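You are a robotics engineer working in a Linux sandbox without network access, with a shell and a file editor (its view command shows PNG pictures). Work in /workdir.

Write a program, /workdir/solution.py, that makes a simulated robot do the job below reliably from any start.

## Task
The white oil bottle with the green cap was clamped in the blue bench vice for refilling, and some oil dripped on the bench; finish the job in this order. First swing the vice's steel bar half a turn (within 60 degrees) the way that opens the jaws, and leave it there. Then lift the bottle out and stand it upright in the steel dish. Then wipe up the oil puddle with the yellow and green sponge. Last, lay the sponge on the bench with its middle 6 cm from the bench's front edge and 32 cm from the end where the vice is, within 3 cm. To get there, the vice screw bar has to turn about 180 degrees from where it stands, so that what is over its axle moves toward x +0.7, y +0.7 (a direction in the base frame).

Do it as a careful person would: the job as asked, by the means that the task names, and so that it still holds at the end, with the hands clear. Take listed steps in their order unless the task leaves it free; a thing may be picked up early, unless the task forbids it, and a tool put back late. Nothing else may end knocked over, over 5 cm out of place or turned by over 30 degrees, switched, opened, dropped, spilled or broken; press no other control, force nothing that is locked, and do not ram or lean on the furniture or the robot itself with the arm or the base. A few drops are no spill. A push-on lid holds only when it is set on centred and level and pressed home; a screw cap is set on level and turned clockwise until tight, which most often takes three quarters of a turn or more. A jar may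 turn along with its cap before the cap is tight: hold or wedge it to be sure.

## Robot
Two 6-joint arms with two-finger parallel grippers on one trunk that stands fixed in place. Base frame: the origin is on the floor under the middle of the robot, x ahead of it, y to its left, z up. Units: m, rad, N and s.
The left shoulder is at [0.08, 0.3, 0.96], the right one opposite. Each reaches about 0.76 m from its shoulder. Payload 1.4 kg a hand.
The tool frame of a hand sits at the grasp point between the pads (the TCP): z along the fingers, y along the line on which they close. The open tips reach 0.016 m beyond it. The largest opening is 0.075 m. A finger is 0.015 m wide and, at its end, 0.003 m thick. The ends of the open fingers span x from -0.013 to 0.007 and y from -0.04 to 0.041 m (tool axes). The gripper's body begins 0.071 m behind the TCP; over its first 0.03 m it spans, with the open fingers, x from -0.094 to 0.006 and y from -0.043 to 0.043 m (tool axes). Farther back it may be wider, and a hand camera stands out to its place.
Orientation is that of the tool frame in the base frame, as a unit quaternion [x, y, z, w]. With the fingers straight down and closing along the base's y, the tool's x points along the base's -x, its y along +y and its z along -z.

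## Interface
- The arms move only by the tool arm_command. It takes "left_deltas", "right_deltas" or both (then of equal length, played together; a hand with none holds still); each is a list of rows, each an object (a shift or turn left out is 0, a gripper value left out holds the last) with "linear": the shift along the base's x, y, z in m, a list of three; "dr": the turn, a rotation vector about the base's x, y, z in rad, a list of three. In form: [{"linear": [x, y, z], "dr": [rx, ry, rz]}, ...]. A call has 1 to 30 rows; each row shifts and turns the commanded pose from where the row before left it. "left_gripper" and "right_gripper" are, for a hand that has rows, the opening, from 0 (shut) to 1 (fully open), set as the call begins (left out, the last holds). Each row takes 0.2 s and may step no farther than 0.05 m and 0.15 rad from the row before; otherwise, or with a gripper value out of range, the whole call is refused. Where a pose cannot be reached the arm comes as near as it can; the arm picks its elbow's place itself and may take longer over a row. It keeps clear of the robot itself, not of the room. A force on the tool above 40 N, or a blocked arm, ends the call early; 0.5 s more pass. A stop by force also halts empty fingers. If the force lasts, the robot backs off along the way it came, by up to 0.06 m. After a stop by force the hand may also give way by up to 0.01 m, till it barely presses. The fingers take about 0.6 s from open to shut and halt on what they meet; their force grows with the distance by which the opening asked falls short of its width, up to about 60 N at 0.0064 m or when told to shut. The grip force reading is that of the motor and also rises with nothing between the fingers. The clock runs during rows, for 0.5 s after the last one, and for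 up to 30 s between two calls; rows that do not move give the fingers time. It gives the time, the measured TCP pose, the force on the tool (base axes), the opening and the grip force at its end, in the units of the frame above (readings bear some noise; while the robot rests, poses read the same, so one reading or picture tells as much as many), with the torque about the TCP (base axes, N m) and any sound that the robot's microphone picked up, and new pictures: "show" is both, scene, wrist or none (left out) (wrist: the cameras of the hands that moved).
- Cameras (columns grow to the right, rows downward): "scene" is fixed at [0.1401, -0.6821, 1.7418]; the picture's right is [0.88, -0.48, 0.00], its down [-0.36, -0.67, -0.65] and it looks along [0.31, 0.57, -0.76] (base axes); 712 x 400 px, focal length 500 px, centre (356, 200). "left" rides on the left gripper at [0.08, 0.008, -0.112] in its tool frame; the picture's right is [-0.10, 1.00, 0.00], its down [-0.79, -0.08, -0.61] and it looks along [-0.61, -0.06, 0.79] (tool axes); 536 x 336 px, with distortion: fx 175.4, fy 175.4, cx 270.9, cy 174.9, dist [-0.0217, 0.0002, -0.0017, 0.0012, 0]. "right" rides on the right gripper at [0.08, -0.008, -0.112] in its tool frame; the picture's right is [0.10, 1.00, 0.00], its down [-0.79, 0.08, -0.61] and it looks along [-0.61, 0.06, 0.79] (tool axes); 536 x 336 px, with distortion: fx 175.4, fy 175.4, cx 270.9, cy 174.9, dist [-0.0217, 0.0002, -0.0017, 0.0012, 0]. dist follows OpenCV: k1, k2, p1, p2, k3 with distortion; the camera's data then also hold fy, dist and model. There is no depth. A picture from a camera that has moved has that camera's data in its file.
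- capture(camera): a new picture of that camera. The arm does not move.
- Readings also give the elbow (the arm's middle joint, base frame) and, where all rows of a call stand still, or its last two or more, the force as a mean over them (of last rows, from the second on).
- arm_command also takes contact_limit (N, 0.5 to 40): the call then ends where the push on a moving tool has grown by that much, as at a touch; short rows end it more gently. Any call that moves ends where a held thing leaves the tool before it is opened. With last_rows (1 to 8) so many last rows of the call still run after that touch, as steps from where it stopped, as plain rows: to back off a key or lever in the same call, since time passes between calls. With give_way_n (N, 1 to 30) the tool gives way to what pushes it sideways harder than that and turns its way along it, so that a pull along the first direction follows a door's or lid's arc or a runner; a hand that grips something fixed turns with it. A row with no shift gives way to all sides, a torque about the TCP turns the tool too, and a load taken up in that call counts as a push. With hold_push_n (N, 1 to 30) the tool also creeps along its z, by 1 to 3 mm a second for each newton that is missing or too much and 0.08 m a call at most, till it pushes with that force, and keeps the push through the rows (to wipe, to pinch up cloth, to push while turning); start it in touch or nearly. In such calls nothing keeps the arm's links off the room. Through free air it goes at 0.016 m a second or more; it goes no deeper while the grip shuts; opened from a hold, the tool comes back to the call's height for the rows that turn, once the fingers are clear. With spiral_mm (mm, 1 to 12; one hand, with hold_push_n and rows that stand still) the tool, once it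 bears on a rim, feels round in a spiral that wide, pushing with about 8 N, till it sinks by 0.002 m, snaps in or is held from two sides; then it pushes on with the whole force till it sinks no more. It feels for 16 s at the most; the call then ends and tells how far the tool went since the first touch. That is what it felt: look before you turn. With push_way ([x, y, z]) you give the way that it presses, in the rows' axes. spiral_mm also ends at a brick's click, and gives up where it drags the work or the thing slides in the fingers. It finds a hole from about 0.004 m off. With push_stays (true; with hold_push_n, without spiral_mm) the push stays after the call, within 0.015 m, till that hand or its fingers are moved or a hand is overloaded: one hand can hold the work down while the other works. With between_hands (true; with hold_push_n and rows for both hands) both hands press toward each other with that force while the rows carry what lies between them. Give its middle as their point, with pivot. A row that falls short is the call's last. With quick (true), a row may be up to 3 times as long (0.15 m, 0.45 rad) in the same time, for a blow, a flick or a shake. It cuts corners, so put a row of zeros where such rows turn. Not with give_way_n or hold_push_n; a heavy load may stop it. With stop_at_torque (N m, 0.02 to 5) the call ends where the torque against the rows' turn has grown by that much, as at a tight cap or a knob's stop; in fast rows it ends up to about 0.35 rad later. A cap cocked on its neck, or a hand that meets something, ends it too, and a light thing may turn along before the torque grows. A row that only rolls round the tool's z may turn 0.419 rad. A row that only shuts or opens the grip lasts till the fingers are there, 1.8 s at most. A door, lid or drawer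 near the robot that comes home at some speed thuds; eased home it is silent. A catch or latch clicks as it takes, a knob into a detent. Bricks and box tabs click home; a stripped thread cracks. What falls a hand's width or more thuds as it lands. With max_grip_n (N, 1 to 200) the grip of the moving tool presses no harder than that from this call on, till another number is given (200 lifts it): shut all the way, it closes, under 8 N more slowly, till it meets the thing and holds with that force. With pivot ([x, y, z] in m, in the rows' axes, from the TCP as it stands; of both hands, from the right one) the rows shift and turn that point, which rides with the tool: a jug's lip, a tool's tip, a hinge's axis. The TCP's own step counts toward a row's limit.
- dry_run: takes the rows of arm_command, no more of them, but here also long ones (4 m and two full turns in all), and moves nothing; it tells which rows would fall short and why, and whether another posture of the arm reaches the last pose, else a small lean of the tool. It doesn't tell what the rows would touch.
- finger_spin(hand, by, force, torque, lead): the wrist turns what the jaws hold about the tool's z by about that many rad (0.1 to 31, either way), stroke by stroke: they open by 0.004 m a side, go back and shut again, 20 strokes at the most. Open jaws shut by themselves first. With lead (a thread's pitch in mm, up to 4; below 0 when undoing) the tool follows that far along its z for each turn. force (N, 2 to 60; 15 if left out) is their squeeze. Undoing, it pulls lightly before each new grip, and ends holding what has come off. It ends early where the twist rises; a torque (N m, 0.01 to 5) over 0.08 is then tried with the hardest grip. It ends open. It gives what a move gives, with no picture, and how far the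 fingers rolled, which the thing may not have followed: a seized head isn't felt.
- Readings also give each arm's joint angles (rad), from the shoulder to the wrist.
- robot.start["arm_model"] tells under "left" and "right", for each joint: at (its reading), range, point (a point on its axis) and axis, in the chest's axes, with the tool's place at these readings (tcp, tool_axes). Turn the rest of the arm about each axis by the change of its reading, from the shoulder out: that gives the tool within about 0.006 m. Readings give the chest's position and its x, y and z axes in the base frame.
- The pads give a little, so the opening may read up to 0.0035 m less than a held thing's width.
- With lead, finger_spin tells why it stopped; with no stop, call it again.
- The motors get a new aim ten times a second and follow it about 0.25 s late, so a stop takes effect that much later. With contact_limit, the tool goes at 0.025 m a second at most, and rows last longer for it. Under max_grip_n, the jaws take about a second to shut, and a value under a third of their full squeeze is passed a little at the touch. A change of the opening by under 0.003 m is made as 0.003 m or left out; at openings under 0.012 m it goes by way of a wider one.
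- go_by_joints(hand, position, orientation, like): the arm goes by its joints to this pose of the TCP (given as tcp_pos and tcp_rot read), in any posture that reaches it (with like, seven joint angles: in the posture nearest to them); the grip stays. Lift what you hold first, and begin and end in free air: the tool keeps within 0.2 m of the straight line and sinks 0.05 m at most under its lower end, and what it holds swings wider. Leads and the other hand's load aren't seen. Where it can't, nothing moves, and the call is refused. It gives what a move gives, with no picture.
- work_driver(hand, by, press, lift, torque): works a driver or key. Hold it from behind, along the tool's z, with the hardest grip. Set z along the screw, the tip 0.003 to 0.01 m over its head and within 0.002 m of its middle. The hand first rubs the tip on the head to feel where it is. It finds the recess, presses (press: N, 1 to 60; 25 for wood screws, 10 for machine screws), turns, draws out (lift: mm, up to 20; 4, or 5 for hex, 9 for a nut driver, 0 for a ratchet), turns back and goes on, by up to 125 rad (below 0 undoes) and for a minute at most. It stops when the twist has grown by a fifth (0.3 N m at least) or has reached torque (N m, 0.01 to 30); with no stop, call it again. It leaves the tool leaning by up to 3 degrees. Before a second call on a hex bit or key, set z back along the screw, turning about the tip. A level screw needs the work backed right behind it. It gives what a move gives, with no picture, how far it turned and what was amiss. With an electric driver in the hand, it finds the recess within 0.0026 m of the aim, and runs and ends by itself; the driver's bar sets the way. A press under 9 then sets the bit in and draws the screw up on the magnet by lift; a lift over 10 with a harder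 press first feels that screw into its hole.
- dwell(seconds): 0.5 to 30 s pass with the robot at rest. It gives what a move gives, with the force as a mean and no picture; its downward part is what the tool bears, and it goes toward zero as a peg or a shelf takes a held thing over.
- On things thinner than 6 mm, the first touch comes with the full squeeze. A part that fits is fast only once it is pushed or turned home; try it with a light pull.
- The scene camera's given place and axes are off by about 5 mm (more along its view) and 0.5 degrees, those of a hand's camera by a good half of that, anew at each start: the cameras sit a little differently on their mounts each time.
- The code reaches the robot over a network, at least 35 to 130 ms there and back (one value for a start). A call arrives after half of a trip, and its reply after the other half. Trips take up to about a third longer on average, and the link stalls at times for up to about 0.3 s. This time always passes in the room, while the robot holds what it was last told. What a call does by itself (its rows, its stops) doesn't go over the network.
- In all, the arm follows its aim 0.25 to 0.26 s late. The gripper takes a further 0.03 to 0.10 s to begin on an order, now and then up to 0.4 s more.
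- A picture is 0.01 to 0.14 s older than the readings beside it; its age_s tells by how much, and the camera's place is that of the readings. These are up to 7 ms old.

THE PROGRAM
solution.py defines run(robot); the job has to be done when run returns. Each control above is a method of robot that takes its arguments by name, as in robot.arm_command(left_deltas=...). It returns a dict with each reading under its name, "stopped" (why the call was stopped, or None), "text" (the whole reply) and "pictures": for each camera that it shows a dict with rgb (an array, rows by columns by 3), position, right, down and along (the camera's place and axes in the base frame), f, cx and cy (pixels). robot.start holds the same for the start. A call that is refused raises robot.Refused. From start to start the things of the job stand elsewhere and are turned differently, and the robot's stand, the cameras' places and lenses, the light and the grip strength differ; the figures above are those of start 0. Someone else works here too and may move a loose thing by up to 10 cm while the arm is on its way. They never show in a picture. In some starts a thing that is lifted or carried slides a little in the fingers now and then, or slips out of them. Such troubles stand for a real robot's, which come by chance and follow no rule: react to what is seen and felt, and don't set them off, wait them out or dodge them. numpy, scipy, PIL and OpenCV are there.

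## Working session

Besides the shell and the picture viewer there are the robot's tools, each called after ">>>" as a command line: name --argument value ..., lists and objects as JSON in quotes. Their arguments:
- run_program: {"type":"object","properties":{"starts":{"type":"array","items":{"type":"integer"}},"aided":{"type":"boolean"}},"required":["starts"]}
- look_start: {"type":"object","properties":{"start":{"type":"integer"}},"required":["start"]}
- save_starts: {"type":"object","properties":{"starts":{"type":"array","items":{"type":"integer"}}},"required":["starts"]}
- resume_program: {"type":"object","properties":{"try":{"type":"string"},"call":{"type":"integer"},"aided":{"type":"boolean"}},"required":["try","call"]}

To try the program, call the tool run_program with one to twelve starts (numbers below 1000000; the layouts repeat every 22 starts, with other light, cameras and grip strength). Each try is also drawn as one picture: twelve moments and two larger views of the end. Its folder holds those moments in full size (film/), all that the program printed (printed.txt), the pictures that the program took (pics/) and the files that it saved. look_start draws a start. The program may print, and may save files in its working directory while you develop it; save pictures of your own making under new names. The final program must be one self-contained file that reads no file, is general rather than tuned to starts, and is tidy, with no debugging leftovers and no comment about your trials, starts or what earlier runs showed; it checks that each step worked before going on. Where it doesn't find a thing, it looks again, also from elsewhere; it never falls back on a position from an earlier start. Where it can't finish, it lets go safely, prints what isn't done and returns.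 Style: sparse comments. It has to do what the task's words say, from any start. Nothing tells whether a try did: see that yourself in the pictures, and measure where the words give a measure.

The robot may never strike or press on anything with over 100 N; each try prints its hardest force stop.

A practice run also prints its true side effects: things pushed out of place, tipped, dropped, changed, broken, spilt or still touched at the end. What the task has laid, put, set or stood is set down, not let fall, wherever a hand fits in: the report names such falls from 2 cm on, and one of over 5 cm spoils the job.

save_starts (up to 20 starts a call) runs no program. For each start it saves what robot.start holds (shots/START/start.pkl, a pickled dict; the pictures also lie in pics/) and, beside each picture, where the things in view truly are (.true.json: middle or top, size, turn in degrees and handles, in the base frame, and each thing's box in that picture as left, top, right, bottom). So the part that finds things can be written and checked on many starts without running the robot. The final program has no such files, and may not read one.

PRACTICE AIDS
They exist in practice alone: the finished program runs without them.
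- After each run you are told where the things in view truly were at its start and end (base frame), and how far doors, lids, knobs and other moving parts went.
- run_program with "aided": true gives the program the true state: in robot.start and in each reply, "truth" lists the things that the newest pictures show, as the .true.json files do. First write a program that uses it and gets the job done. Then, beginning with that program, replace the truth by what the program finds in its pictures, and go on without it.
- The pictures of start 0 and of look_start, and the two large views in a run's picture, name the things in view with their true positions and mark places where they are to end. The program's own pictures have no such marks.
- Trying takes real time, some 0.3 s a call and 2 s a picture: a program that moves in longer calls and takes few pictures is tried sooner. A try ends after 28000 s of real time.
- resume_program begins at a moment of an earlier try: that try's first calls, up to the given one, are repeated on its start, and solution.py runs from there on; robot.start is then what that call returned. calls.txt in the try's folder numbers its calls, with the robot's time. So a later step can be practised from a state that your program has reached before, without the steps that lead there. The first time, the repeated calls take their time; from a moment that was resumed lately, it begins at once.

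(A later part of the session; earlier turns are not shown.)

```bash
cd /workdir; mkdir -p tmp; cat > tmp/summ.py <<'E'
import pickle, json, numpy as np, cv2, glob
for s in range(40):
    d=pickle.load(open(f'shots/{s}/start.pkl','rb'))
    T={}
    for c in ['scene','left','right']:
        for t in json.load(open(f'shots/{s}/pics/000_{c}.true.json'))['things']: T[t['name']]=t
    b=T.get('vice screw bar',{}); bo=T.get('silicone oil bottle',{}); di=T.get('steel parts dish',{}); sp=T.get('sponge',{})
    print(s,'L',d['left_tcp_pos'],'R',d['right_tcp_pos'],'cam',d['pictures']['scene']['position'],d['pictures']['scene']['along'],d['pictures']['scene']['f'])
    print('   bar',b.get('centre'),b.get('handles'),b.get('axis'),b.get('now'),'bottle',bo.get('centre'),bo.get('size'),bo.get('yaw'),'dish',di.get('centre'),di.get('size'),'sponge',sp.get('centre'),sp.get('top_z'))
    print('   ',[k for k in T])
ims=[]
for s in range(24):
    d=pickle.load(open(f'shots/{s}/start.pkl','rb'))
    im=d['pictures']['scene']['rgb'][:,:,::-1].copy()
    cv2.putText(im,str(s),(5,25),0,0.8,(0,255,255),2)
    ims.append(im)
for k in range(4):
    m=np.vstack([np.hstack(ims[6*k+2*r:6*k+2*r+2]) for r in range(3)])
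    cv2.imwrite(f'tmp/m{k}.png',m)
E
python3 tmp/summ.py
```

```text
0 L [0.397, 0.3006, 0.8854] R [0.3067, -0.2982, 0.8843] cam [ 0.1401 -0.6821  1.7418] [ 0.3108  0.5704 -0.7603] 500.5
   bar [0.587, 0.078, 0.926] [[0.585, 0.079, 0.926]] [-0.71, 0.71, 0.0] 2880.0 bottle [0.658, 0.014, 1.004] [0.046, 0.046, 0.123] -135.0 dish [0.587, -0.332, 0.901] [0.15, 0.146, 0.042] sponge [0.433, -0.385, 0.896] 0.912
    ['vice screw bar', 'silicone oil bottle', 'steel parts dish', 'sponge', 'ink pad', 'battery charger', 'spare battery pack', 'left side bench drawer', 'vice jaw', 'lid']
1 L [0.3977, 0.299, 0.8847] R [0.3061, -0.2997, 0.884] cam [0.9973 0.6856 1.8844] [-0.438  -0.6099 -0.6604] 549.5
   bar [0.622, 0.043, 0.926] [[0.621, 0.044, 0.926]] [-0.71, 0.71, 0.0] 2880.0 bottle [0.693, -0.021, 1.004] [0.046, 0.046, 0.123] -135.0 dish [0.622, -0.368, 0.901] [0.15, 0.146, 0.042] sponge [0.448, -0.339, 0.896] 0.912
    ['vice screw bar', 'silicone oil bottle', 'steel parts dish', 'sponge', 'side bench top', 'ink pad', 'battery charger', 'spare battery pack', 'rubber stamp', 'left side bench drawer', 'vice jaw']
2 L [0.4018, 0.3003, 0.8877] R [0.3962, -0.3029, 0.8844] cam [ 0.6162 -0.709   1.5769] [-0.2043  0.7228 -0.6601] 482.3
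   bar [0.36, 0.17, 0.926] [[0.358, 0.17, 0.926]] [-1.0, 0.0, 0.0] 2880.0 bottle [0.455, 0.175, 1.004] [0.046, 0.046, 0.123] -90.0 dish [0.67, -0.122, 0.901] [0.15, 0.146, 0.042] sponge [0.546, -0.263, 0.896] 0.912
    ['vice screw bar', 'silicone oil bottle', 'steel parts dish', 'sponge', 'vice jaw', 'lid', 'ink pad', 'battery charger', 'spare battery pack', 'rubber stamp', 'left side bench drawer', 'parts scale tare button', 'route card']
3 L [0.3978, 0.2979, 0.8847] R [0.3059, -0.2979, 0.884] cam [1.0391 0.0583 1.7173] [-0.6691 -0.2077 -0.7135] 549.5
   bar [0.551, 0.043, 0.926] [[0.55, 0.044, 0.926]] [-0.71, 0.71, 0.0] 2880.0 bottle [0.621, -0.029, 1.004] [0.046, 0.046, 0.123] -32.0 dish [0.554, -0.387, 0.901] [0.15, 0.146, 0.042] sponge [0.424, -0.292, 0.896] 0.912
    ['vice screw bar', 'silicone oil bottle', 'steel parts dish', 'sponge', 'side bench top', 'ink pad', 'battery charger', 'left side bench drawer', 'spare battery pack', 'vice jaw', 'rubber stamp', 'lid']
4 L [0.3985, 0.298, 0.8845] R [0.3058, -0.3005, 0.8842] cam [ 1.0074 -0.0032  1.8077] [-0.5648 -0.1302 -0.8149] 549.5
   bar [0.622, 0.043, 0.926] [[0.621, 0.044, 0.926]] [-0.71, 0.71, 0.0] 2880.0 bottle [0.693, -0.021, 1.004] [0.046, 0.046, 0.123] -135.0 dish [0.622, -0.368, 0.901] [0.15, 0.146, 0.042] sponge [0.452, -0.39, 0.896] 0.912
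    ['vice screw bar', 'silicone oil bottle', 'steel parts dish', 'sponge', 'side bench top', 'ink pad', 'battery charger', 'spare battery pack', 'rubber stamp', 'left side bench drawer', 'vice jaw']
5 L [0.3967, 0.3001, 0.8851] R [0.3031, -0.3003, 0.8845] cam [0.8189 0.3271 1.7519] [-0.4464 -0.438  -0.7803] 549.5
   bar [0.587, 0.078, 0.926] [[0.585, 0.079, 0.926]] [-0.71, 0.71, 0.0] 2880.0 bottle [0.658, 0.014, 1.004] [0.046, 0.046, 0.123] -135.0 dish [0.587, -0.332, 0.901] [0.15, 0.146, 0.042] sponge [0.453, -0.279, 0.896] 0.912
    ['vice screw bar', 'silicone oil bottle', 'steel parts dish', 'sponge', 'side bench top', 'ink pad', 'battery charger', 'spare battery pack', 'left side bench drawer', 'rubber stamp', 'vice jaw', 'parts scale tare button', 'lid', 'parts scale']
6 L [0.3978, 0.3005, 0.8882] R [0.3071, -0.301, 0.8843] cam [0.5788 0.4145 1.811 ] [-0.1566 -0.5683 -0.8078] 495.5
   bar [0.622, 0.043, 0.926] [[0.621, 0.044, 0.926]] [-0.71, 0.71, 0.0] 2880.0 bottle [0.693, -0.021, 1.004] [0.046, 0.046, 0.123] -135.0 dish [0.631, -0.385, 0.901] [0.15, 0.146, 0.042] sponge [0.499, -0.298, 0.896] 0.912
    ['vice screw bar', 'silicone oil bottle', 'steel parts dish', 'sponge', 'side bench top', 'ink pad', 'battery charger', 'spare battery pack', 'rubber stamp', 'left side bench drawer', 'vice jaw']
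7 L [0.3935, 0.2998, 0.8878] R [0.3063, -0.2991, 0.8843] cam [0.1575 0.4532 1.7059] [ 0.2915 -0.5745 -0.7648] 368.6
   bar [0.587, 0.078, 0.926] [[0.585, 0.079, 0.926]] [-0.71, 0.71, 0.0] 2880.0 bottle [0.658, 0.014, 1.004] [0.046, 0.046, 0.123] -135.0 dish [0.587, -0.332, 0.901] [0.15, 0.146, 0.042] sponge [0.467, -0.27, 0.896] 0.912
    ['vice screw bar', 'silicone oil bottle', 'steel parts dish', 'sponge', 'ink pad', 'battery charger', 'spare battery pack', 'left side bench drawer', 'rubber stamp', 'vice jaw', 'lid']
8 L [0.3987, 0.2975, 0.8851] R [0.3077, -0.2979, 0.8845] cam [1.2717 0.2355 1.9381] [-0.6547 -0.265  -0.7079] 549.5
   bar [0.587, 0.078, 0.926] [[0.585, 0.079, 0.926]] [-0.71, 0.71, 0.0] 2880.0 bottle [0.658, 0.014, 1.004] [0.046, 0.046, 0.123] -135.0 dish [0.598, -0.344, 0.901] [0.15, 0.146, 0.042] sponge [0.481, -0.269, 0.896] 0.912
    ['vice screw bar', 'silicone oil bottle', 'steel parts dish', 'sponge', 'side bench top', 'ink pad', 'battery charger', 'spare battery pack', 'left side bench drawer', 'vice jaw', 'rubber stamp', 'lid']
9 L [0.3942, 0.3031, 0.8903] R [0.3072, -0.2984, 0.8845] cam [1.0685 0.358  1.5219] [-0.702  -0.4713 -0.534 ] 549.5
   bar [0.587, 0.078, 0.926] [[0.585, 0.079, 0.926]] [-0.71, 0.71, 0.0] 2880.0 bottle [0.658, 0.014, 1.004] [0.046, 0.046, 0.123] -135.0 dish [0.583, -0.346, 0.901] [0.15, 0.146, 0.042] sponge [0.468, -0.256, 0.896] 0.912
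    ['vice screw bar', 'silicone oil bottle', 'steel parts dish', 'sponge', 'side bench top', 'ink pad', 'battery charger', 'spare battery pack', 'left side bench drawer', 'rubber stamp', 'vice jaw', 'lid']
10 L [0.3964, 0.3033, 0.8849] R [0.3055, -0.3004, 0.8841] cam [1.0183 0.3519 1.6034] [-0.6395 -0.4614 -0.6149] 549.5
   bar [0.587, 0.078, 0.926] [[0.585, 0.079, 0.926]] [-0.71, 0.71, 0.0] 2880.0 bottle [0.658, 0.014, 1.004] [0.046, 0.046, 0.123] -135.0 dish [0.593, -0.346, 0.901] [0.15, 0.146, 0.042] sponge [0.481, -0.269, 0.896] 0.912
    ['vice screw bar', 'silicone oil bottle', 'steel parts dish', 'sponge', 'side bench top', 'ink pad', 'battery charger', 'spare battery pack', 'left side bench drawer', 'rubber stamp', 'vice jaw', 'lid', 'parts scale']
11 L [0.3934, 0.2993, 0.8886] R [0.3058, -0.298, 0.8846] cam [0.9307 0.2004 1.797 ] [-0.4854 -0.3158 -0.8153] 537.9
   bar [0.657, 0.078, 0.926] [[0.656, 0.079, 0.926]] [-0.71, 0.71, 0.0] 2880.0 bottle [0.729, 0.014, 1.004] [0.046, 0.046, 0.123] -135.0 dish [0.658, -0.332, 0.901] [0.15, 0.146, 0.042] sponge [0.503, -0.309, 0.896] 0.912
    ['vice screw bar', 'silicone oil bottle', 'steel parts dish', 'sponge', 'side bench top', 'ink pad', 'rubber stamp', 'battery charger', 'spare battery pack', 'left side bench drawer', 'vice jaw', 'parts scale tare button']
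12 L [0.3991, 0.2997, 0.8855] R [0.3059, -0.302, 0.8844] cam [0.7941 0.5959 1.5232] [-0.4328 -0.7489 -0.5018] 549.5
   bar [0.587, 0.007, 0.926] [[0.585, 0.008, 0.926]] [-0.71, 0.71, 0.0] 2880.0 bottle [0.658, -0.057, 1.004] [0.046, 0.046, 0.123] -135.0 dish [0.587, -0.403, 0.901] [0.15, 0.146, 0.042] sponge [0.445, -0.356, 0.896] 0.912
    ['vice screw bar', 'silicone oil bottle', 'steel parts dish', 'sponge', 'side bench top', 'ink pad', 'battery charger', 'left side bench drawer', 'spare battery pack', 'vice jaw']
13 L [0.3961, 0.299, 0.8853] R [0.306, -0.3004, 0.8841] cam [0.1321 0.4616 1.6916] [ 0.3083 -0.5887 -0.7473] 372.4
   bar [0.587, 0.078, 0.926] [[0.585, 0.079, 0.926]] [-0.71, 0.71, 0.0] 2880.0 bottle [0.658, 0.014, 1.004] [0.046, 0.046, 0.123] -135.0 dish [0.605, -0.327, 0.901] [0.15, 0.146, 0.042] sponge [0.448, -0.279, 0.896] 0.912
    ['vice screw bar', 'silicone oil bottle', 'steel parts dish', 'sponge', 'ink pad', 'battery charger', 'spare battery pack', 'left side bench drawer', 'rubber stamp', 'vice jaw', 'lid', 'parts scale']
14 L [0.3982, 0.2987, 0.8858] R [0.3064, -0.3006, 0.8846] cam [0.3524 0.4148 1.8027] [ 0.135 -0.586 -0.799] 446.6
   bar [0.622, 0.043, 0.926] [[0.621, 0.044, 0.926]] [-0.71, 0.71, 0.0] 2880.0 bottle [0.693, -0.021, 1.004] [0.046, 0.046, 0.123] -135.0 dish [0.622, -0.368, 0.901] [0.15, 0.146, 0.042] sponge [0.495, -0.303, 0.896] 0.912
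    ['vice screw bar', 'silicone oil bottle', 'steel parts dish', 'sponge', 'side bench top', 'ink pad', 'battery charger', 'spare battery pack', 'left side bench drawer', 'vice jaw']
15 L [0.3938, 0.2993, 0.8902] R [0.3077, -0.2983, 0.8846] cam [0.5378 0.4443 1.7722] [-0.1169 -0.569  -0.814 ] 454.3
   bar [0.622, 0.113, 0.926] [[0.621, 0.115, 0.926]] [-0.71, 0.71, 0.0] 2880.0 bottle [0.693, 0.049, 1.004] [0.046, 0.046, 0.123] -135.0 dish [0.625, -0.315, 0.901] [0.15, 0.146, 0.042] sponge [0.489, -0.235, 0.896] 0.912
    ['vice screw bar', 'silicone oil bottle', 'steel parts dish', 'sponge', 'side bench top', 'ink pad', 'battery charger', 'spare battery pack', 'vice jaw', 'left side bench drawer', 'parts scale', 'lid']
16 L [0.3975, 0.3029, 0.8849] R [0.3052, -0.2999, 0.8837] cam [-0.0719 -0.5771  1.7754] [ 0.5018  0.4162 -0.7582] 549.5
   bar [0.587, 0.007, 0.926] [[0.585, 0.008, 0.926]] [-0.71, 0.71, 0.0] 2880.0 bottle [0.658, -0.057, 1.004] [0.046, 0.046, 0.123] -135.0 dish [0.595, -0.396, 0.901] [0.15, 0.146, 0.042] sponge [0.43, -0.454, 0.896] 0.912
    ['vice screw bar', 'silicone oil bottle', 'steel parts dish', 'sponge', 'battery charger', 'left side bench drawer', 'spare battery pack', 'vice jaw']
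17 L [0.3988, 0.3034, 0.8857] R [0.3068, -0.2989, 0.8848] cam [ 1.0187 -0.0334  1.767 ] [-0.6285 -0.0989 -0.7715] 549.5
   bar [0.587, 0.078, 0.926] [[0.585, 0.079, 0.926]] [-0.71, 0.71, 0.0] 2880.0 bottle [0.658, 0.014, 1.004] [0.046, 0.046, 0.123] -135.0 dish [0.604, -0.337, 0.901] [0.15, 0.146, 0.042] sponge [0.466, -0.25, 0.896] 0.912
    ['vice screw bar', 'silicone oil bottle', 'steel parts dish', 'sponge', 'side bench top', 'ink pad', 'battery charger', 'spare battery pack', 'left side bench drawer', 'rubber stamp', 'vice jaw', 'parts scale tare button', 'lid']
18 L [0.3976, 0.2998, 0.8854] R [0.3065, -0.302, 0.8846] cam [ 0.1259 -0.6475  1.8219] [ 0.3499  0.4887 -0.7992] 543.0
   bar [0.622, 0.043, 0.926] [[0.621, 0.044, 0.926]] [-0.71, 0.71, 0.0] 2880.0 bottle [0.693, -0.021, 1.004] [0.046, 0.046, 0.123] -135.0 dish [0.637, -0.378, 0.901] [0.15, 0.146, 0.042] sponge [0.429, -0.373, 0.896] 0.912
    ['vice screw bar', 'silicone oil bottle', 'steel parts dish', 'sponge', 'ink pad', 'battery charger', 'spare battery pack', 'left side bench drawer', 'vice jaw']
19 L [0.1908, 0.6265, 0.8919] R [0.3974, -0.3001, 0.885] cam [-0.442   0.6347  2.0158] [ 0.5812 -0.3146 -0.7504] 549.5
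   bar [0.31, 0.52, 0.926] [[0.308, 0.52, 0.926]] [-1.0, 0.0, 0.0] 2880.0 bottle [0.405, 0.525, 1.004] [0.046, 0.046, 0.123] -90.0 dish [0.608, 0.223, 0.901] [0.15, 0.146, 0.042] sponge [0.462, 0.2, 0.896] 0.912
    ['vice screw bar', 'silicone oil bottle', 'steel parts dish', 'sponge', 'side bench top', 'rubber stamp', 'ink pad', 'vice jaw', 'lid', 'motor test switch', 'right side bench drawer', 'parts scale', 'motor test stand cord', 'battery charger']
20 L [0.3983, 0.2984, 0.8851] R [0.3081, -0.2998, 0.884] cam [-0.1437 -0.5827  1.6769] [ 0.5985  0.4486 -0.6637] 549.5
   bar [0.622, 0.043, 0.926] [[0.621, 0.044, 0.926]] [-0.71, 0.71, 0.0] 2880.0 bottle [0.693, -0.021, 1.004] [0.046, 0.046, 0.123] -135.0 dish [0.622, -0.368, 0.901] [0.15, 0.146, 0.042] sponge [0.426, -0.39, 0.896] 0.912
    ['vice screw bar', 'silicone oil bottle', 'steel parts dish', 'sponge', 'ink pad', 'battery charger', 'spare battery pack', 'left side bench drawer', 'vice jaw']
21 L [0.3983, 0.2974, 0.8854] R [0.3073, -0.2997, 0.8843] cam [ 0.1174 -0.9927  1.8735] [ 0.2805  0.6852 -0.6722] 549.5
   bar [0.622, 0.113, 0.926] [[0.621, 0.115, 0.926]] [-0.71, 0.71, 0.0] 2880.0 bottle [0.693, 0.049, 1.004] [0.046, 0.046, 0.123] -135.0 dish [0.635, -0.298, 0.901] [0.15, 0.146, 0.042] sponge [0.472, -0.351, 0.896] 0.912
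    ['vice screw bar', 'silicone oil bottle', 'steel parts dish', 'sponge', 'ink pad', 'battery charger', 'spare battery pack', 'vice jaw', 'left side bench drawer', 'lid', 'parts scale']
22 L [0.3971, 0.3002, 0.8853] R [0.3063, -0.3002, 0.8842] cam [ 0.2098 -0.8479  1.5885] [ 0.2485  0.7383 -0.627 ] 511.2
   bar [0.587, 0.078, 0.926] [[0.585, 0.079, 0.926]] [-0.71, 0.71, 0.0] 2880.0 bottle [0.658, 0.014, 1.004] [0.046, 0.046, 0.123] -135.0 dish [0.587, -0.332, 0.901] [0.15, 0.146, 0.042] sponge [0.433, -0.385, 0.896] 0.912
    ['vice screw bar', 'silicone oil bottle', 'steel parts dish', 'sponge', 'ink pad', 'battery charger', 'spare battery pack', 'left side bench drawer', 'vice jaw', 'lid']
23 L [0.3974, 0.2995, 0.8842] R [0.3061, -0.2997, 0.8839] cam [ 0.0812 -0.5674  1.807 ] [ 0.3996  0.4429 -0.8026] 549.5
   bar [0.622, 0.043, 0.926] [[0.621, 0.044, 0.926]] [-0.71, 0.71, 0.0] 2880.0 bottle [0.693, -0.021, 1.004] [0.046, 0.046, 0.123] -135.0 dish [0.622, -0.368, 0.901] [0.15, 0.146, 0.042] sponge [0.448, -0.339, 0.896] 0.912
    ['vice screw bar', 'silicone oil bottle', 'steel parts dish', 'sponge', 'battery charger', 'spare battery pack', 'left side bench drawer', 'vice jaw']
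24 L [0.3979, 0.3032, 0.8858] R [0.3965, -0.3009, 0.8841] cam [ 0.6858 -0.6805  1.5756] [-0.2721  0.6976 -0.6628] 471.1
   bar [0.36, 0.17, 0.926] [[0.358, 0.17, 0.926]] [-1.0, 0.0, 0.0] 2880.0 bottle [0.455, 0.175, 1.004] [0.046, 0.046, 0.123] -90.0 dish [0.67, -0.122, 0.901] [0.15, 0.146, 0.042] sponge [0.546, -0.263, 0.896] 0.912
    ['vice screw bar', 'silicone oil bottle', 'steel parts dish', 'sponge', 'vice jaw', 'lid', 'ink pad', 'battery charger', 'spare battery pack', 'rubber stamp', 'left side bench drawer', 'parts scale tare button']
25 L [0.3977, 0.2994, 0.885] R [0.3058, -0.2976, 0.8845] cam [ 0.1015 -1.0898  1.7717] [ 0.2598  0.745  -0.6144] 549.5
   bar [0.551, 0.043, 0.926] [[0.55, 0.044, 0.926]] [-0.71, 0.71, 0.0] 2880.0 bottle [0.621, -0.029, 1.004] [0.046, 0.046, 0.123] -32.0 dish [0.554, -0.387, 0.901] [0.15, 0.146, 0.042] sponge [0.424, -0.292, 0.896] 0.912
    ['vice screw bar', 'silicone oil bottle', 'steel parts dish', 'sponge', 'ink pad', 'battery charger', 'left side bench drawer', 'spare battery pack', 'vice jaw', 'lid']
26 L [0.3991, 0.2978, 0.8851] R [0.3057, -0.3004, 0.8846] cam [-0.0665 -0.5225  1.7623] [ 0.526   0.3983 -0.7514] 549.5
   bar [0.622, 0.043, 0.926] [[0.621, 0.044, 0.926]] [-0.71, 0.71, 0.0] 2880.0 bottle [0.693, -0.021, 1.004] [0.046, 0.046, 0.123] -135.0 dish [0.622, -0.368, 0.901] [0.15, 0.146, 0.042] sponge [0.452, -0.39, 0.896] 0.912
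    ['vice screw bar', 'silicone oil bottle', 'steel parts dish', 'sponge', 'ink pad', 'battery charger', 'spare battery pack', 'left side bench drawer', 'vice jaw']
27 L [0.3971, 0.302, 0.885] R [0.3037, -0.3002, 0.8846] cam [0.8372 0.5527 1.532 ] [-0.492  -0.6758 -0.5489] 549.5
   bar [0.587, 0.078, 0.926] [[0.585, 0.079, 0.926]] [-0.71, 0.71, 0.0] 2880.0 bottle [0.658, 0.014, 1.004] [0.046, 0.046, 0.123] -135.0 dish [0.587, -0.332, 0.901] [0.15, 0.146, 0.042] sponge [0.453, -0.279, 0.896] 0.912
    ['vice screw bar', 'silicone oil bottle', 'steel parts dish', 'sponge', 'side bench top', 'ink pad', 'battery charger', 'spare battery pack', 'left side bench drawer', 'vice jaw', 'lid', 'parts scale']
28 L [0.3988, 0.2975, 0.8926] R [0.307, -0.298, 0.8846] cam [0.1458 0.5119 1.6345] [ 0.3296 -0.6422 -0.6921] 364.7
   bar [0.622, 0.043, 0.926] [[0.621, 0.044, 0.926]] [-0.71, 0.71, 0.0] 2880.0 bottle [0.693, -0.021, 1.004] [0.046, 0.046, 0.123] -135.0 dish [0.631, -0.385, 0.901] [0.15, 0.146, 0.042] sponge [0.499, -0.298, 0.896] 0.912
    ['vice screw bar', 'silicone oil bottle', 'steel parts dish', 'sponge', 'ink pad', 'battery charger', 'spare battery pack', 'rubber stamp', 'left side bench drawer', 'vice jaw']
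29 L [0.3933, 0.3025, 0.8907] R [0.306, -0.299, 0.8844] cam [0.5678 0.4115 1.7898] [-0.1899 -0.5381 -0.8212] 491.1
   bar [0.587, 0.078, 0.926] [[0.585, 0.079, 0.926]] [-0.71, 0.71, 0.0] 2880.0 bottle [0.658, 0.014, 1.004] [0.046, 0.046, 0.123] -135.0 dish [0.587, -0.332, 0.901] [0.15, 0.146, 0.042] sponge [0.467, -0.27, 0.896] 0.912
    ['vice screw bar', 'silicone oil bottle', 'steel parts dish', 'sponge', 'side bench top', 'ink pad', 'battery charger', 'spare battery pack', 'left side bench drawer', 'rubber stamp', 'vice jaw', 'lid']
30 L [0.3982, 0.2997, 0.8852] R [0.3063, -0.3002, 0.8845] cam [0.1479 0.3934 1.7502] [ 0.3466 -0.5777 -0.739 ] 487.7
   bar [0.587, 0.078, 0.926] [[0.585, 0.079, 0.926]] [-0.71, 0.71, 0.0] 2880.0 bottle [0.658, 0.014, 1.004] [0.046, 0.046, 0.123] -135.0 dish [0.598, -0.344, 0.901] [0.15, 0.146, 0.042] sponge [0.481, -0.269, 0.896] 0.912
    ['vice screw bar', 'silicone oil bottle', 'steel parts dish', 'sponge', 'side bench top', 'ink pad', 'battery charger', 'spare battery pack', 'left side bench drawer', 'rubber stamp', 'vice jaw', 'lid', 'parts scale']
31 L [0.3944, 0.2977, 0.8908] R [0.3065, -0.2999, 0.8846] cam [1.0328 0.2654 1.6282] [-0.6601 -0.3802 -0.6478] 549.5
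   bar [0.587, 0.078, 0.926] [[0.585, 0.079, 0.926]] [-0.71, 0.71, 0.0] 2880.0 bottle [0.658, 0.014, 1.004] [0.046, 0.046, 0.123] -135.0 dish [0.583, -0.346, 0.901] [0.15, 0.146, 0.042] sponge [0.468, -0.256, 0.896] 0.912
    ['vice screw bar', 'silicone oil bottle', 'steel parts dish', 'sponge', 'side bench top', 'ink pad', 'battery charger', 'spare battery pack', 'left side bench drawer', 'vice jaw', 'rubber stamp', 'lid']
32 L [0.3965, 0.3034, 0.8849] R [0.3054, -0.3005, 0.884] cam [0.695  0.3783 1.7921] [-0.3126 -0.4894 -0.8141] 522.9
   bar [0.587, 0.078, 0.926] [[0.585, 0.079, 0.926]] [-0.71, 0.71, 0.0] 2880.0 bottle [0.658, 0.014, 1.004] [0.046, 0.046, 0.123] -135.0 dish [0.593, -0.346, 0.901] [0.15, 0.146, 0.042] sponge [0.481, -0.269, 0.896] 0.912
    ['vice screw bar', 'silicone oil bottle', 'steel parts dish', 'sponge', 'side bench top', 'ink pad', 'battery charger', 'spare battery pack', 'left side bench drawer', 'rubber stamp', 'vice jaw', 'lid', 'parts scale']
33 L [0.3936, 0.2998, 0.8869] R [0.3058, -0.3002, 0.8846] cam [0.5076 0.4294 1.8005] [-5.000e-04 -5.867e-01 -8.098e-01] 470.1
   bar [0.657, 0.078, 0.926] [[0.656, 0.079, 0.926]] [-0.71, 0.71, 0.0] 2880.0 bottle [0.729, 0.014, 1.004] [0.046, 0.046, 0.123] -135.0 dish [0.658, -0.332, 0.901] [0.15, 0.146, 0.042] sponge [0.503, -0.309, 0.896] 0.912
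    ['vice screw bar', 'silicone oil bottle', 'steel parts dish', 'sponge', 'side bench top', 'ink pad', 'rubber stamp', 'battery charger', 'spare battery pack', 'left side bench drawer', 'vice jaw']
34 L [0.399, 0.2974, 0.8854] R [0.3056, -0.3021, 0.8846] cam [1.0935 0.0411 1.7166] [-0.6862 -0.2033 -0.6984] 549.5
   bar [0.587, 0.007, 0.926] [[0.585, 0.008, 0.926]] [-0.71, 0.71, 0.0] 2880.0 bottle [0.658, -0.057, 1.004] [0.046, 0.046, 0.123] -135.0 dish [0.587, -0.403, 0.901] [0.15, 0.146, 0.042] sponge [0.445, -0.356, 0.896] 0.912
    ['vice screw bar', 'silicone oil bottle', 'steel parts dish', 'sponge', 'side bench top', 'ink pad', 'battery charger', 'left side bench drawer', 'spare battery pack', 'vice jaw', 'rubber stamp']
35 L [0.3969, 0.2984, 0.8848] R [0.3062, -0.3, 0.884] cam [1.2161 0.6686 1.6599] [-0.6291 -0.5847 -0.5122] 549.5
   bar [0.587, 0.078, 0.926] [[0.585, 0.079, 0.926]] [-0.71, 0.71, 0.0] 2880.0 bottle [0.658, 0.014, 1.004] [0.046, 0.046, 0.123] -135.0 dish [0.605, -0.327, 0.901] [0.15, 0.146, 0.042] sponge [0.448, -0.279, 0.896] 0.912
    ['vice screw bar', 'silicone oil bottle', 'steel parts dish', 'sponge', 'side bench top', 'ink pad', 'battery charger', 'spare battery pack', 'left side bench drawer', 'rubber stamp', 'vice jaw', 'lid', 'parts scale']
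36 L [0.3979, 0.3006, 0.886] R [0.3061, -0.3018, 0.8844] cam [0.3058 0.5096 1.7143] [ 0.1662 -0.6158 -0.7702] 352.8
   bar [0.622, 0.043, 0.926] [[0.621, 0.044, 0.926]] [-0.71, 0.71, 0.0] 2880.0 bottle [0.693, -0.021, 1.004] [0.046, 0.046, 0.123] -135.0 dish [0.622, -0.368, 0.901] [0.15, 0.146, 0.042] sponge [0.495, -0.303, 0.896] 0.912
    ['vice screw bar', 'silicone oil bottle', 'steel parts dish', 'sponge', 'side bench top', 'ink pad', 'battery charger', 'spare battery pack', 'rubber stamp', 'left side bench drawer', 'vice jaw']
37 L [0.3937, 0.2971, 0.89] R [0.3066, -0.2999, 0.8843] cam [0.9101 0.1728 1.7882] [-0.4953 -0.268  -0.8264] 548.5
   bar [0.622, 0.113, 0.926] [[0.621, 0.115, 0.926]] [-0.71, 0.71, 0.0] 2880.0 bottle [0.693, 0.049, 1.004] [0.046, 0.046, 0.123] -135.0 dish [0.625, -0.315, 0.901] [0.15, 0.146, 0.042] sponge [0.489, -0.235, 0.896] 0.912
    ['vice screw bar', 'silicone oil bottle', 'steel parts dish', 'sponge', 'side bench top', 'ink pad', 'battery charger', 'rubber stamp', 'spare battery pack', 'vice jaw', 'left side bench drawer', 'parts scale tare button', 'parts scale', 'lid']
38 L [0.3977, 0.2982, 0.8847] R [0.3056, -0.2979, 0.8843] cam [ 0.0312 -0.66    1.7854] [ 0.3998  0.481  -0.7803] 539.3
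   bar [0.587, 0.007, 0.926] [[0.585, 0.008, 0.926]] [-0.71, 0.71, 0.0] 2880.0 bottle [0.658, -0.057, 1.004] [0.046, 0.046, 0.123] -135.0 dish [0.595, -0.396, 0.901] [0.15, 0.146, 0.042] sponge [0.43, -0.454, 0.896] 0.912
    ['vice screw bar', 'silicone oil bottle', 'steel parts dish', 'sponge', 'battery charger', 'left side bench drawer', 'spare battery pack', 'vice jaw']
39 L [0.3988, 0.3032, 0.8856] R [0.308, -0.2982, 0.8849] cam [1.0886 0.2051 1.6298] [-0.6954 -0.3255 -0.6407] 549.5
   bar [0.587, 0.078, 0.926] [[0.585, 0.079, 0.926]] [-0.71, 0.71, 0.0] 2880.0 bottle [0.658, 0.014, 1.004] [0.046, 0.046, 0.123] -135.0 dish [0.604, -0.337, 0.901] [0.15, 0.146, 0.042] sponge [0.466, -0.25, 0.896] 0.912
    ['vice screw bar', 'silicone oil bottle', 'steel parts dish', 'sponge', 'side bench top', 'ink pad', 'battery charger', 'spare battery pack', 'left side bench drawer', 'rubber stamp', 'vice jaw', 'lid']
```

View /workdir/tmp/m0.png

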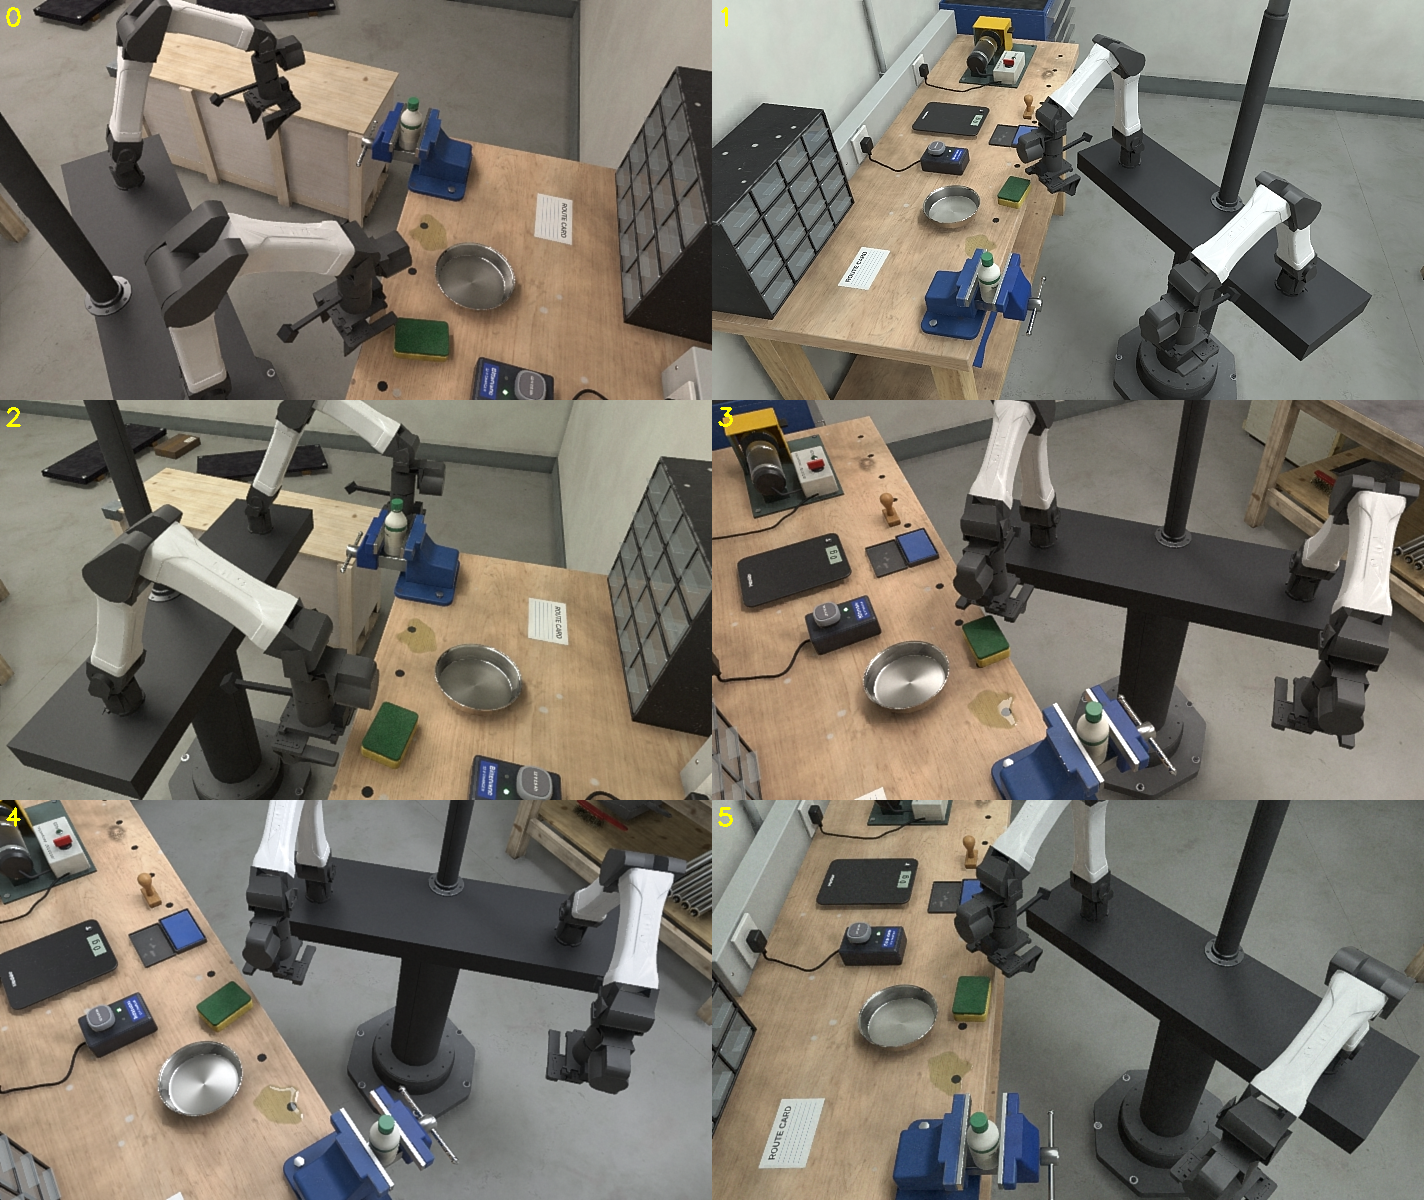

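View /workdir/tmp/m1.png

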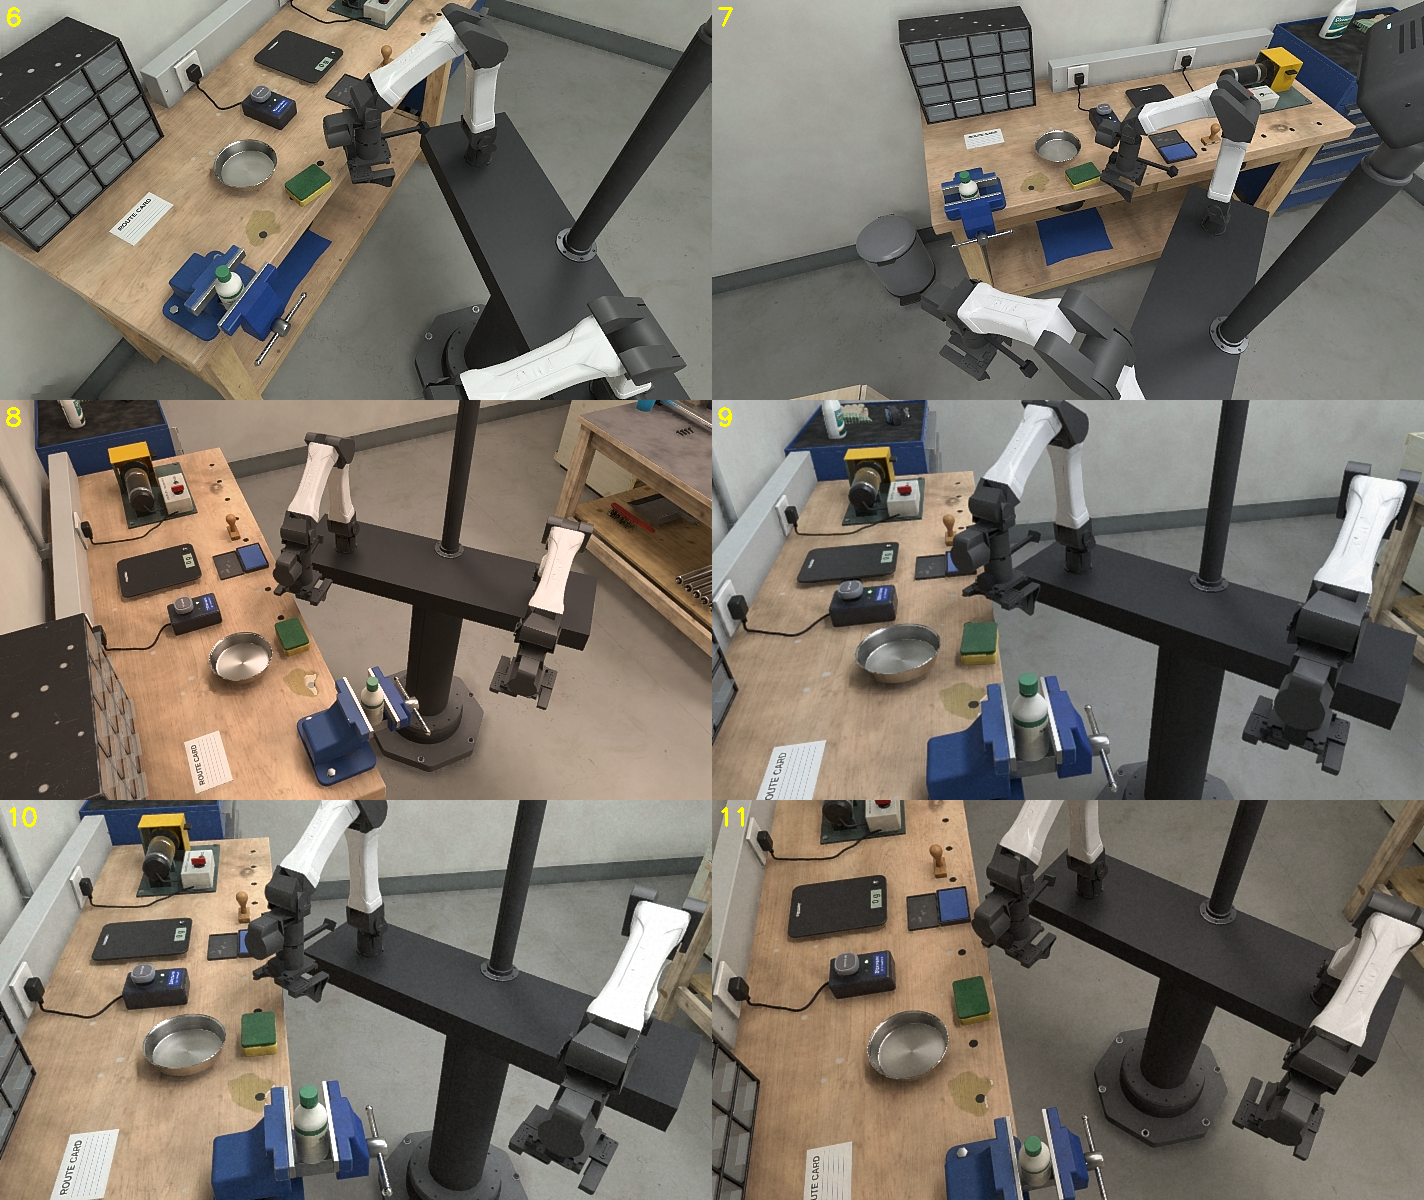

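View /workdir/tmp/m2.png

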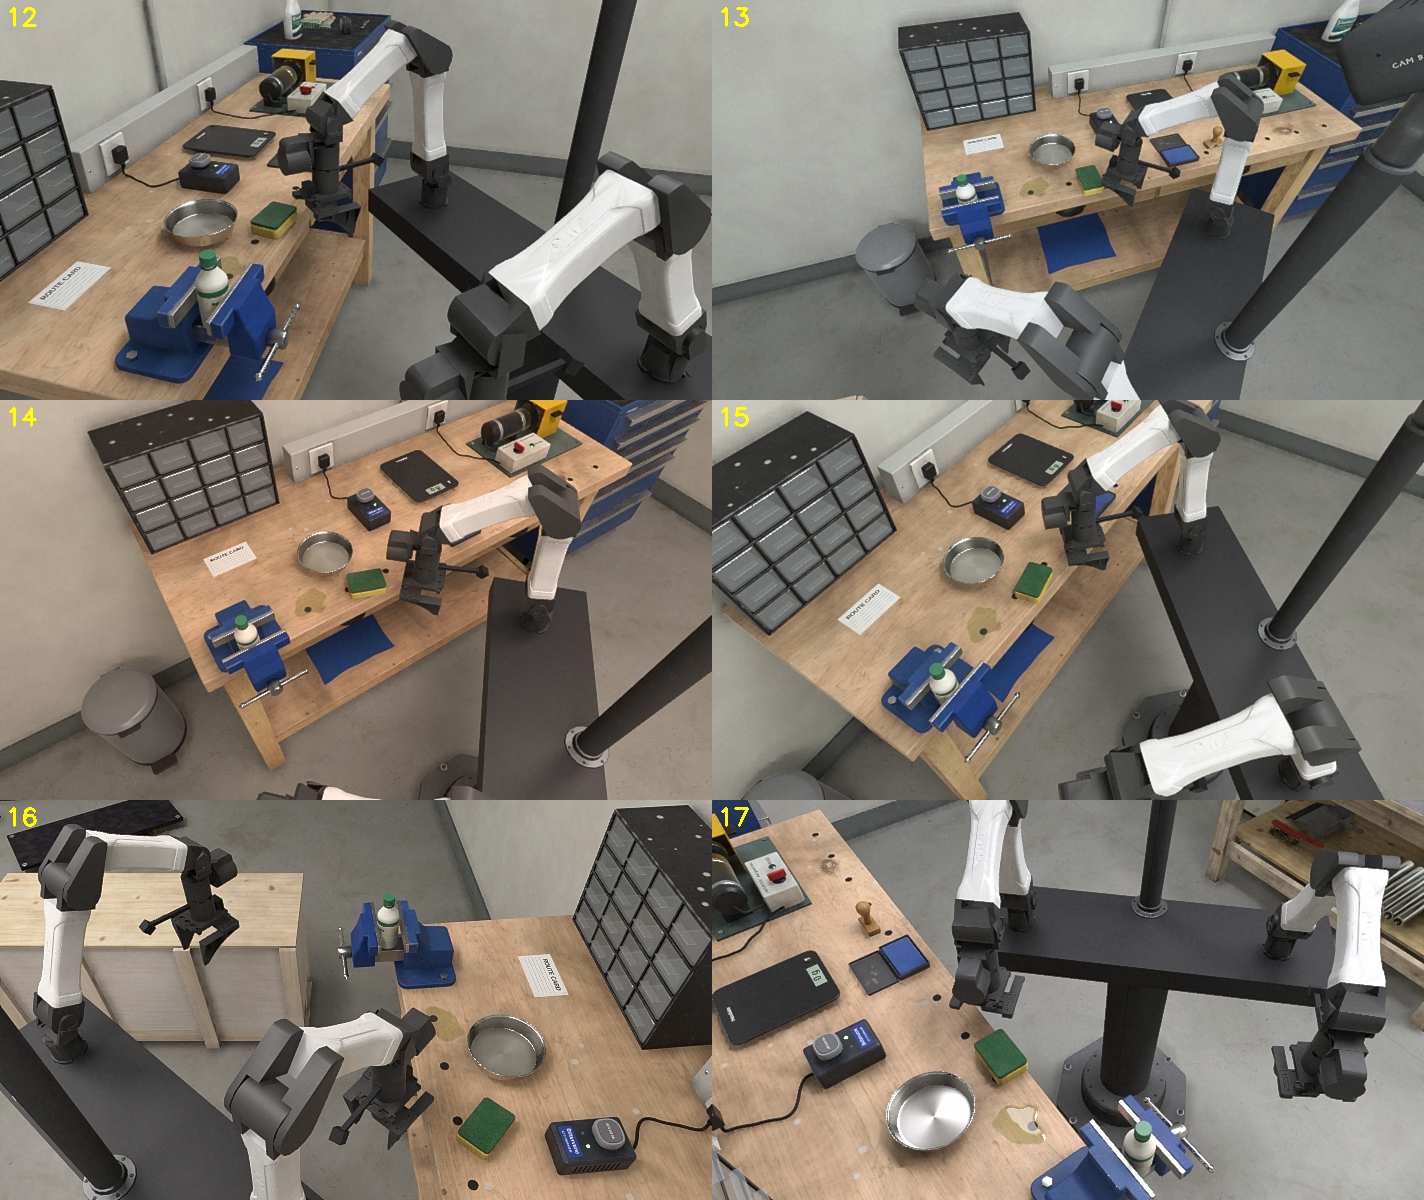

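View /workdir/tmp/m3.png

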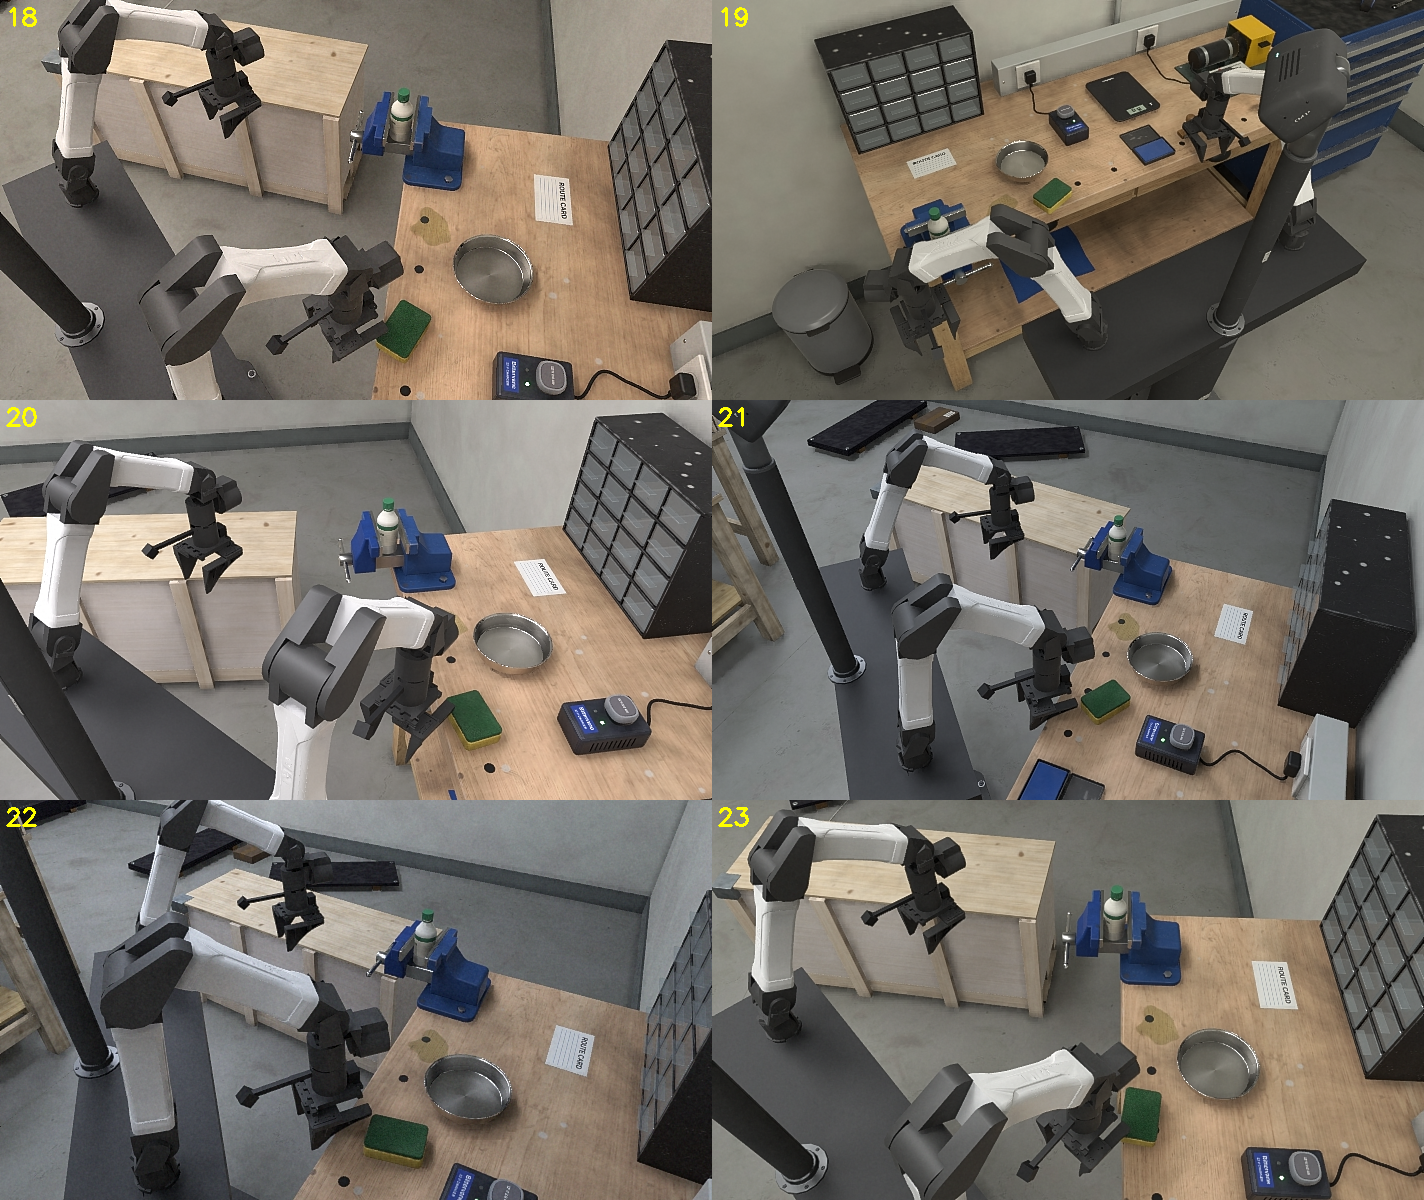

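```bash
cd /workdir; cat > tmp/common.py <<'E'
import pickle, json, numpy as np, cv2
def load(s):
    d=pickle.load(open(f'/workdir/shots/{s}/start.pkl','rb'))
    T={}
    for c in ['scene','left','right']:
        for t in json.load(open(f'/workdir/shots/{s}/pics/000_{c}.true.json'))['things']: T[t['name']]=t
    return d,T
def bench(T):
    b=T['vice screw bar']; v=-np.array(b['axis'],float); v/=np.linalg.norm(v)
    u=np.cross(v,[0,0,1.])
    c=np.array(b['centre'],float)
    o=c-0.13*u+0.12*v; o[2]=0.88
    return o,np.array([u,v,[0,0,1.]]).T
def proj(p,P):
    P=np.atleast_2d(P)-p['position']
    z=P@p['along']; x=P@p['right']/z; y=P@p['down']/z
    if 'dist' in p:
        k1,k2,p1,p2,k3=p['dist']; r=x*x+y*y; s=1+k1*r+k2*r*r+k3*r**3
        x,y=x*s+2*p1*x*y+p2*(r+2*x*x), y*s+p1*(r+2*y*y)+2*p2*x*y
    return np.c_[p['cx']+p['f']*x,p['cy']+p.get('fy',p['f'])*y]
E
cat > tmp/zoom.py <<'E'
import sys; sys.path.insert(0,'tmp')
from common import *
ims=[]
for s in [9,12,10,6,2,20,3,27,31]:
    d,T=load(s); p=d['pictures']['scene']; o,B=bench(T)
    c=proj(p,o+B@[0.13,-0.01,0.07])[0]
    dist=np.linalg.norm(o-p['position']); k=480/(0.33*p['f']/dist)
    M=np.array([[k,0,240-k*c[0]],[0,k,200-k*c[1]]])
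    im=cv2.warpAffine(p['rgb'][:,:,::-1],M,(480,400),flags=cv2.INTER_CUBIC)
    cv2.putText(im,str(s),(5,25),0,0.8,(0,255,255),2); ims.append(im)
cv2.imwrite('tmp/z.png',np.vstack([np.hstack(ims[3*r:3*r+3]) for r in range(3)]))
E
python3 tmp/zoom.py; python3 -c "import numba" ; python3 -c "import matplotlib; print(matplotlib.__version__)"; python3 -c "import cv2,scipy,numpy; print(cv2.__version__,scipy.__version__,numpy.__version__)"; pip list 2>/dev/null | head -40
```

```text
4.12.0 1.16.1 2.3.5Traceback (most recent call last):
  File "<string>", line 1, in <module>
    import numba
ModuleNotFoundError: No module named 'numba'
Traceback (most recent call last):
  File "<string>", line 1, in <module>
    import matplotlib; print(matplotlib.__version__)
    ^^^^^^^^^^^^^^^^^
ModuleNotFoundError: No module named 'matplotlib'
```

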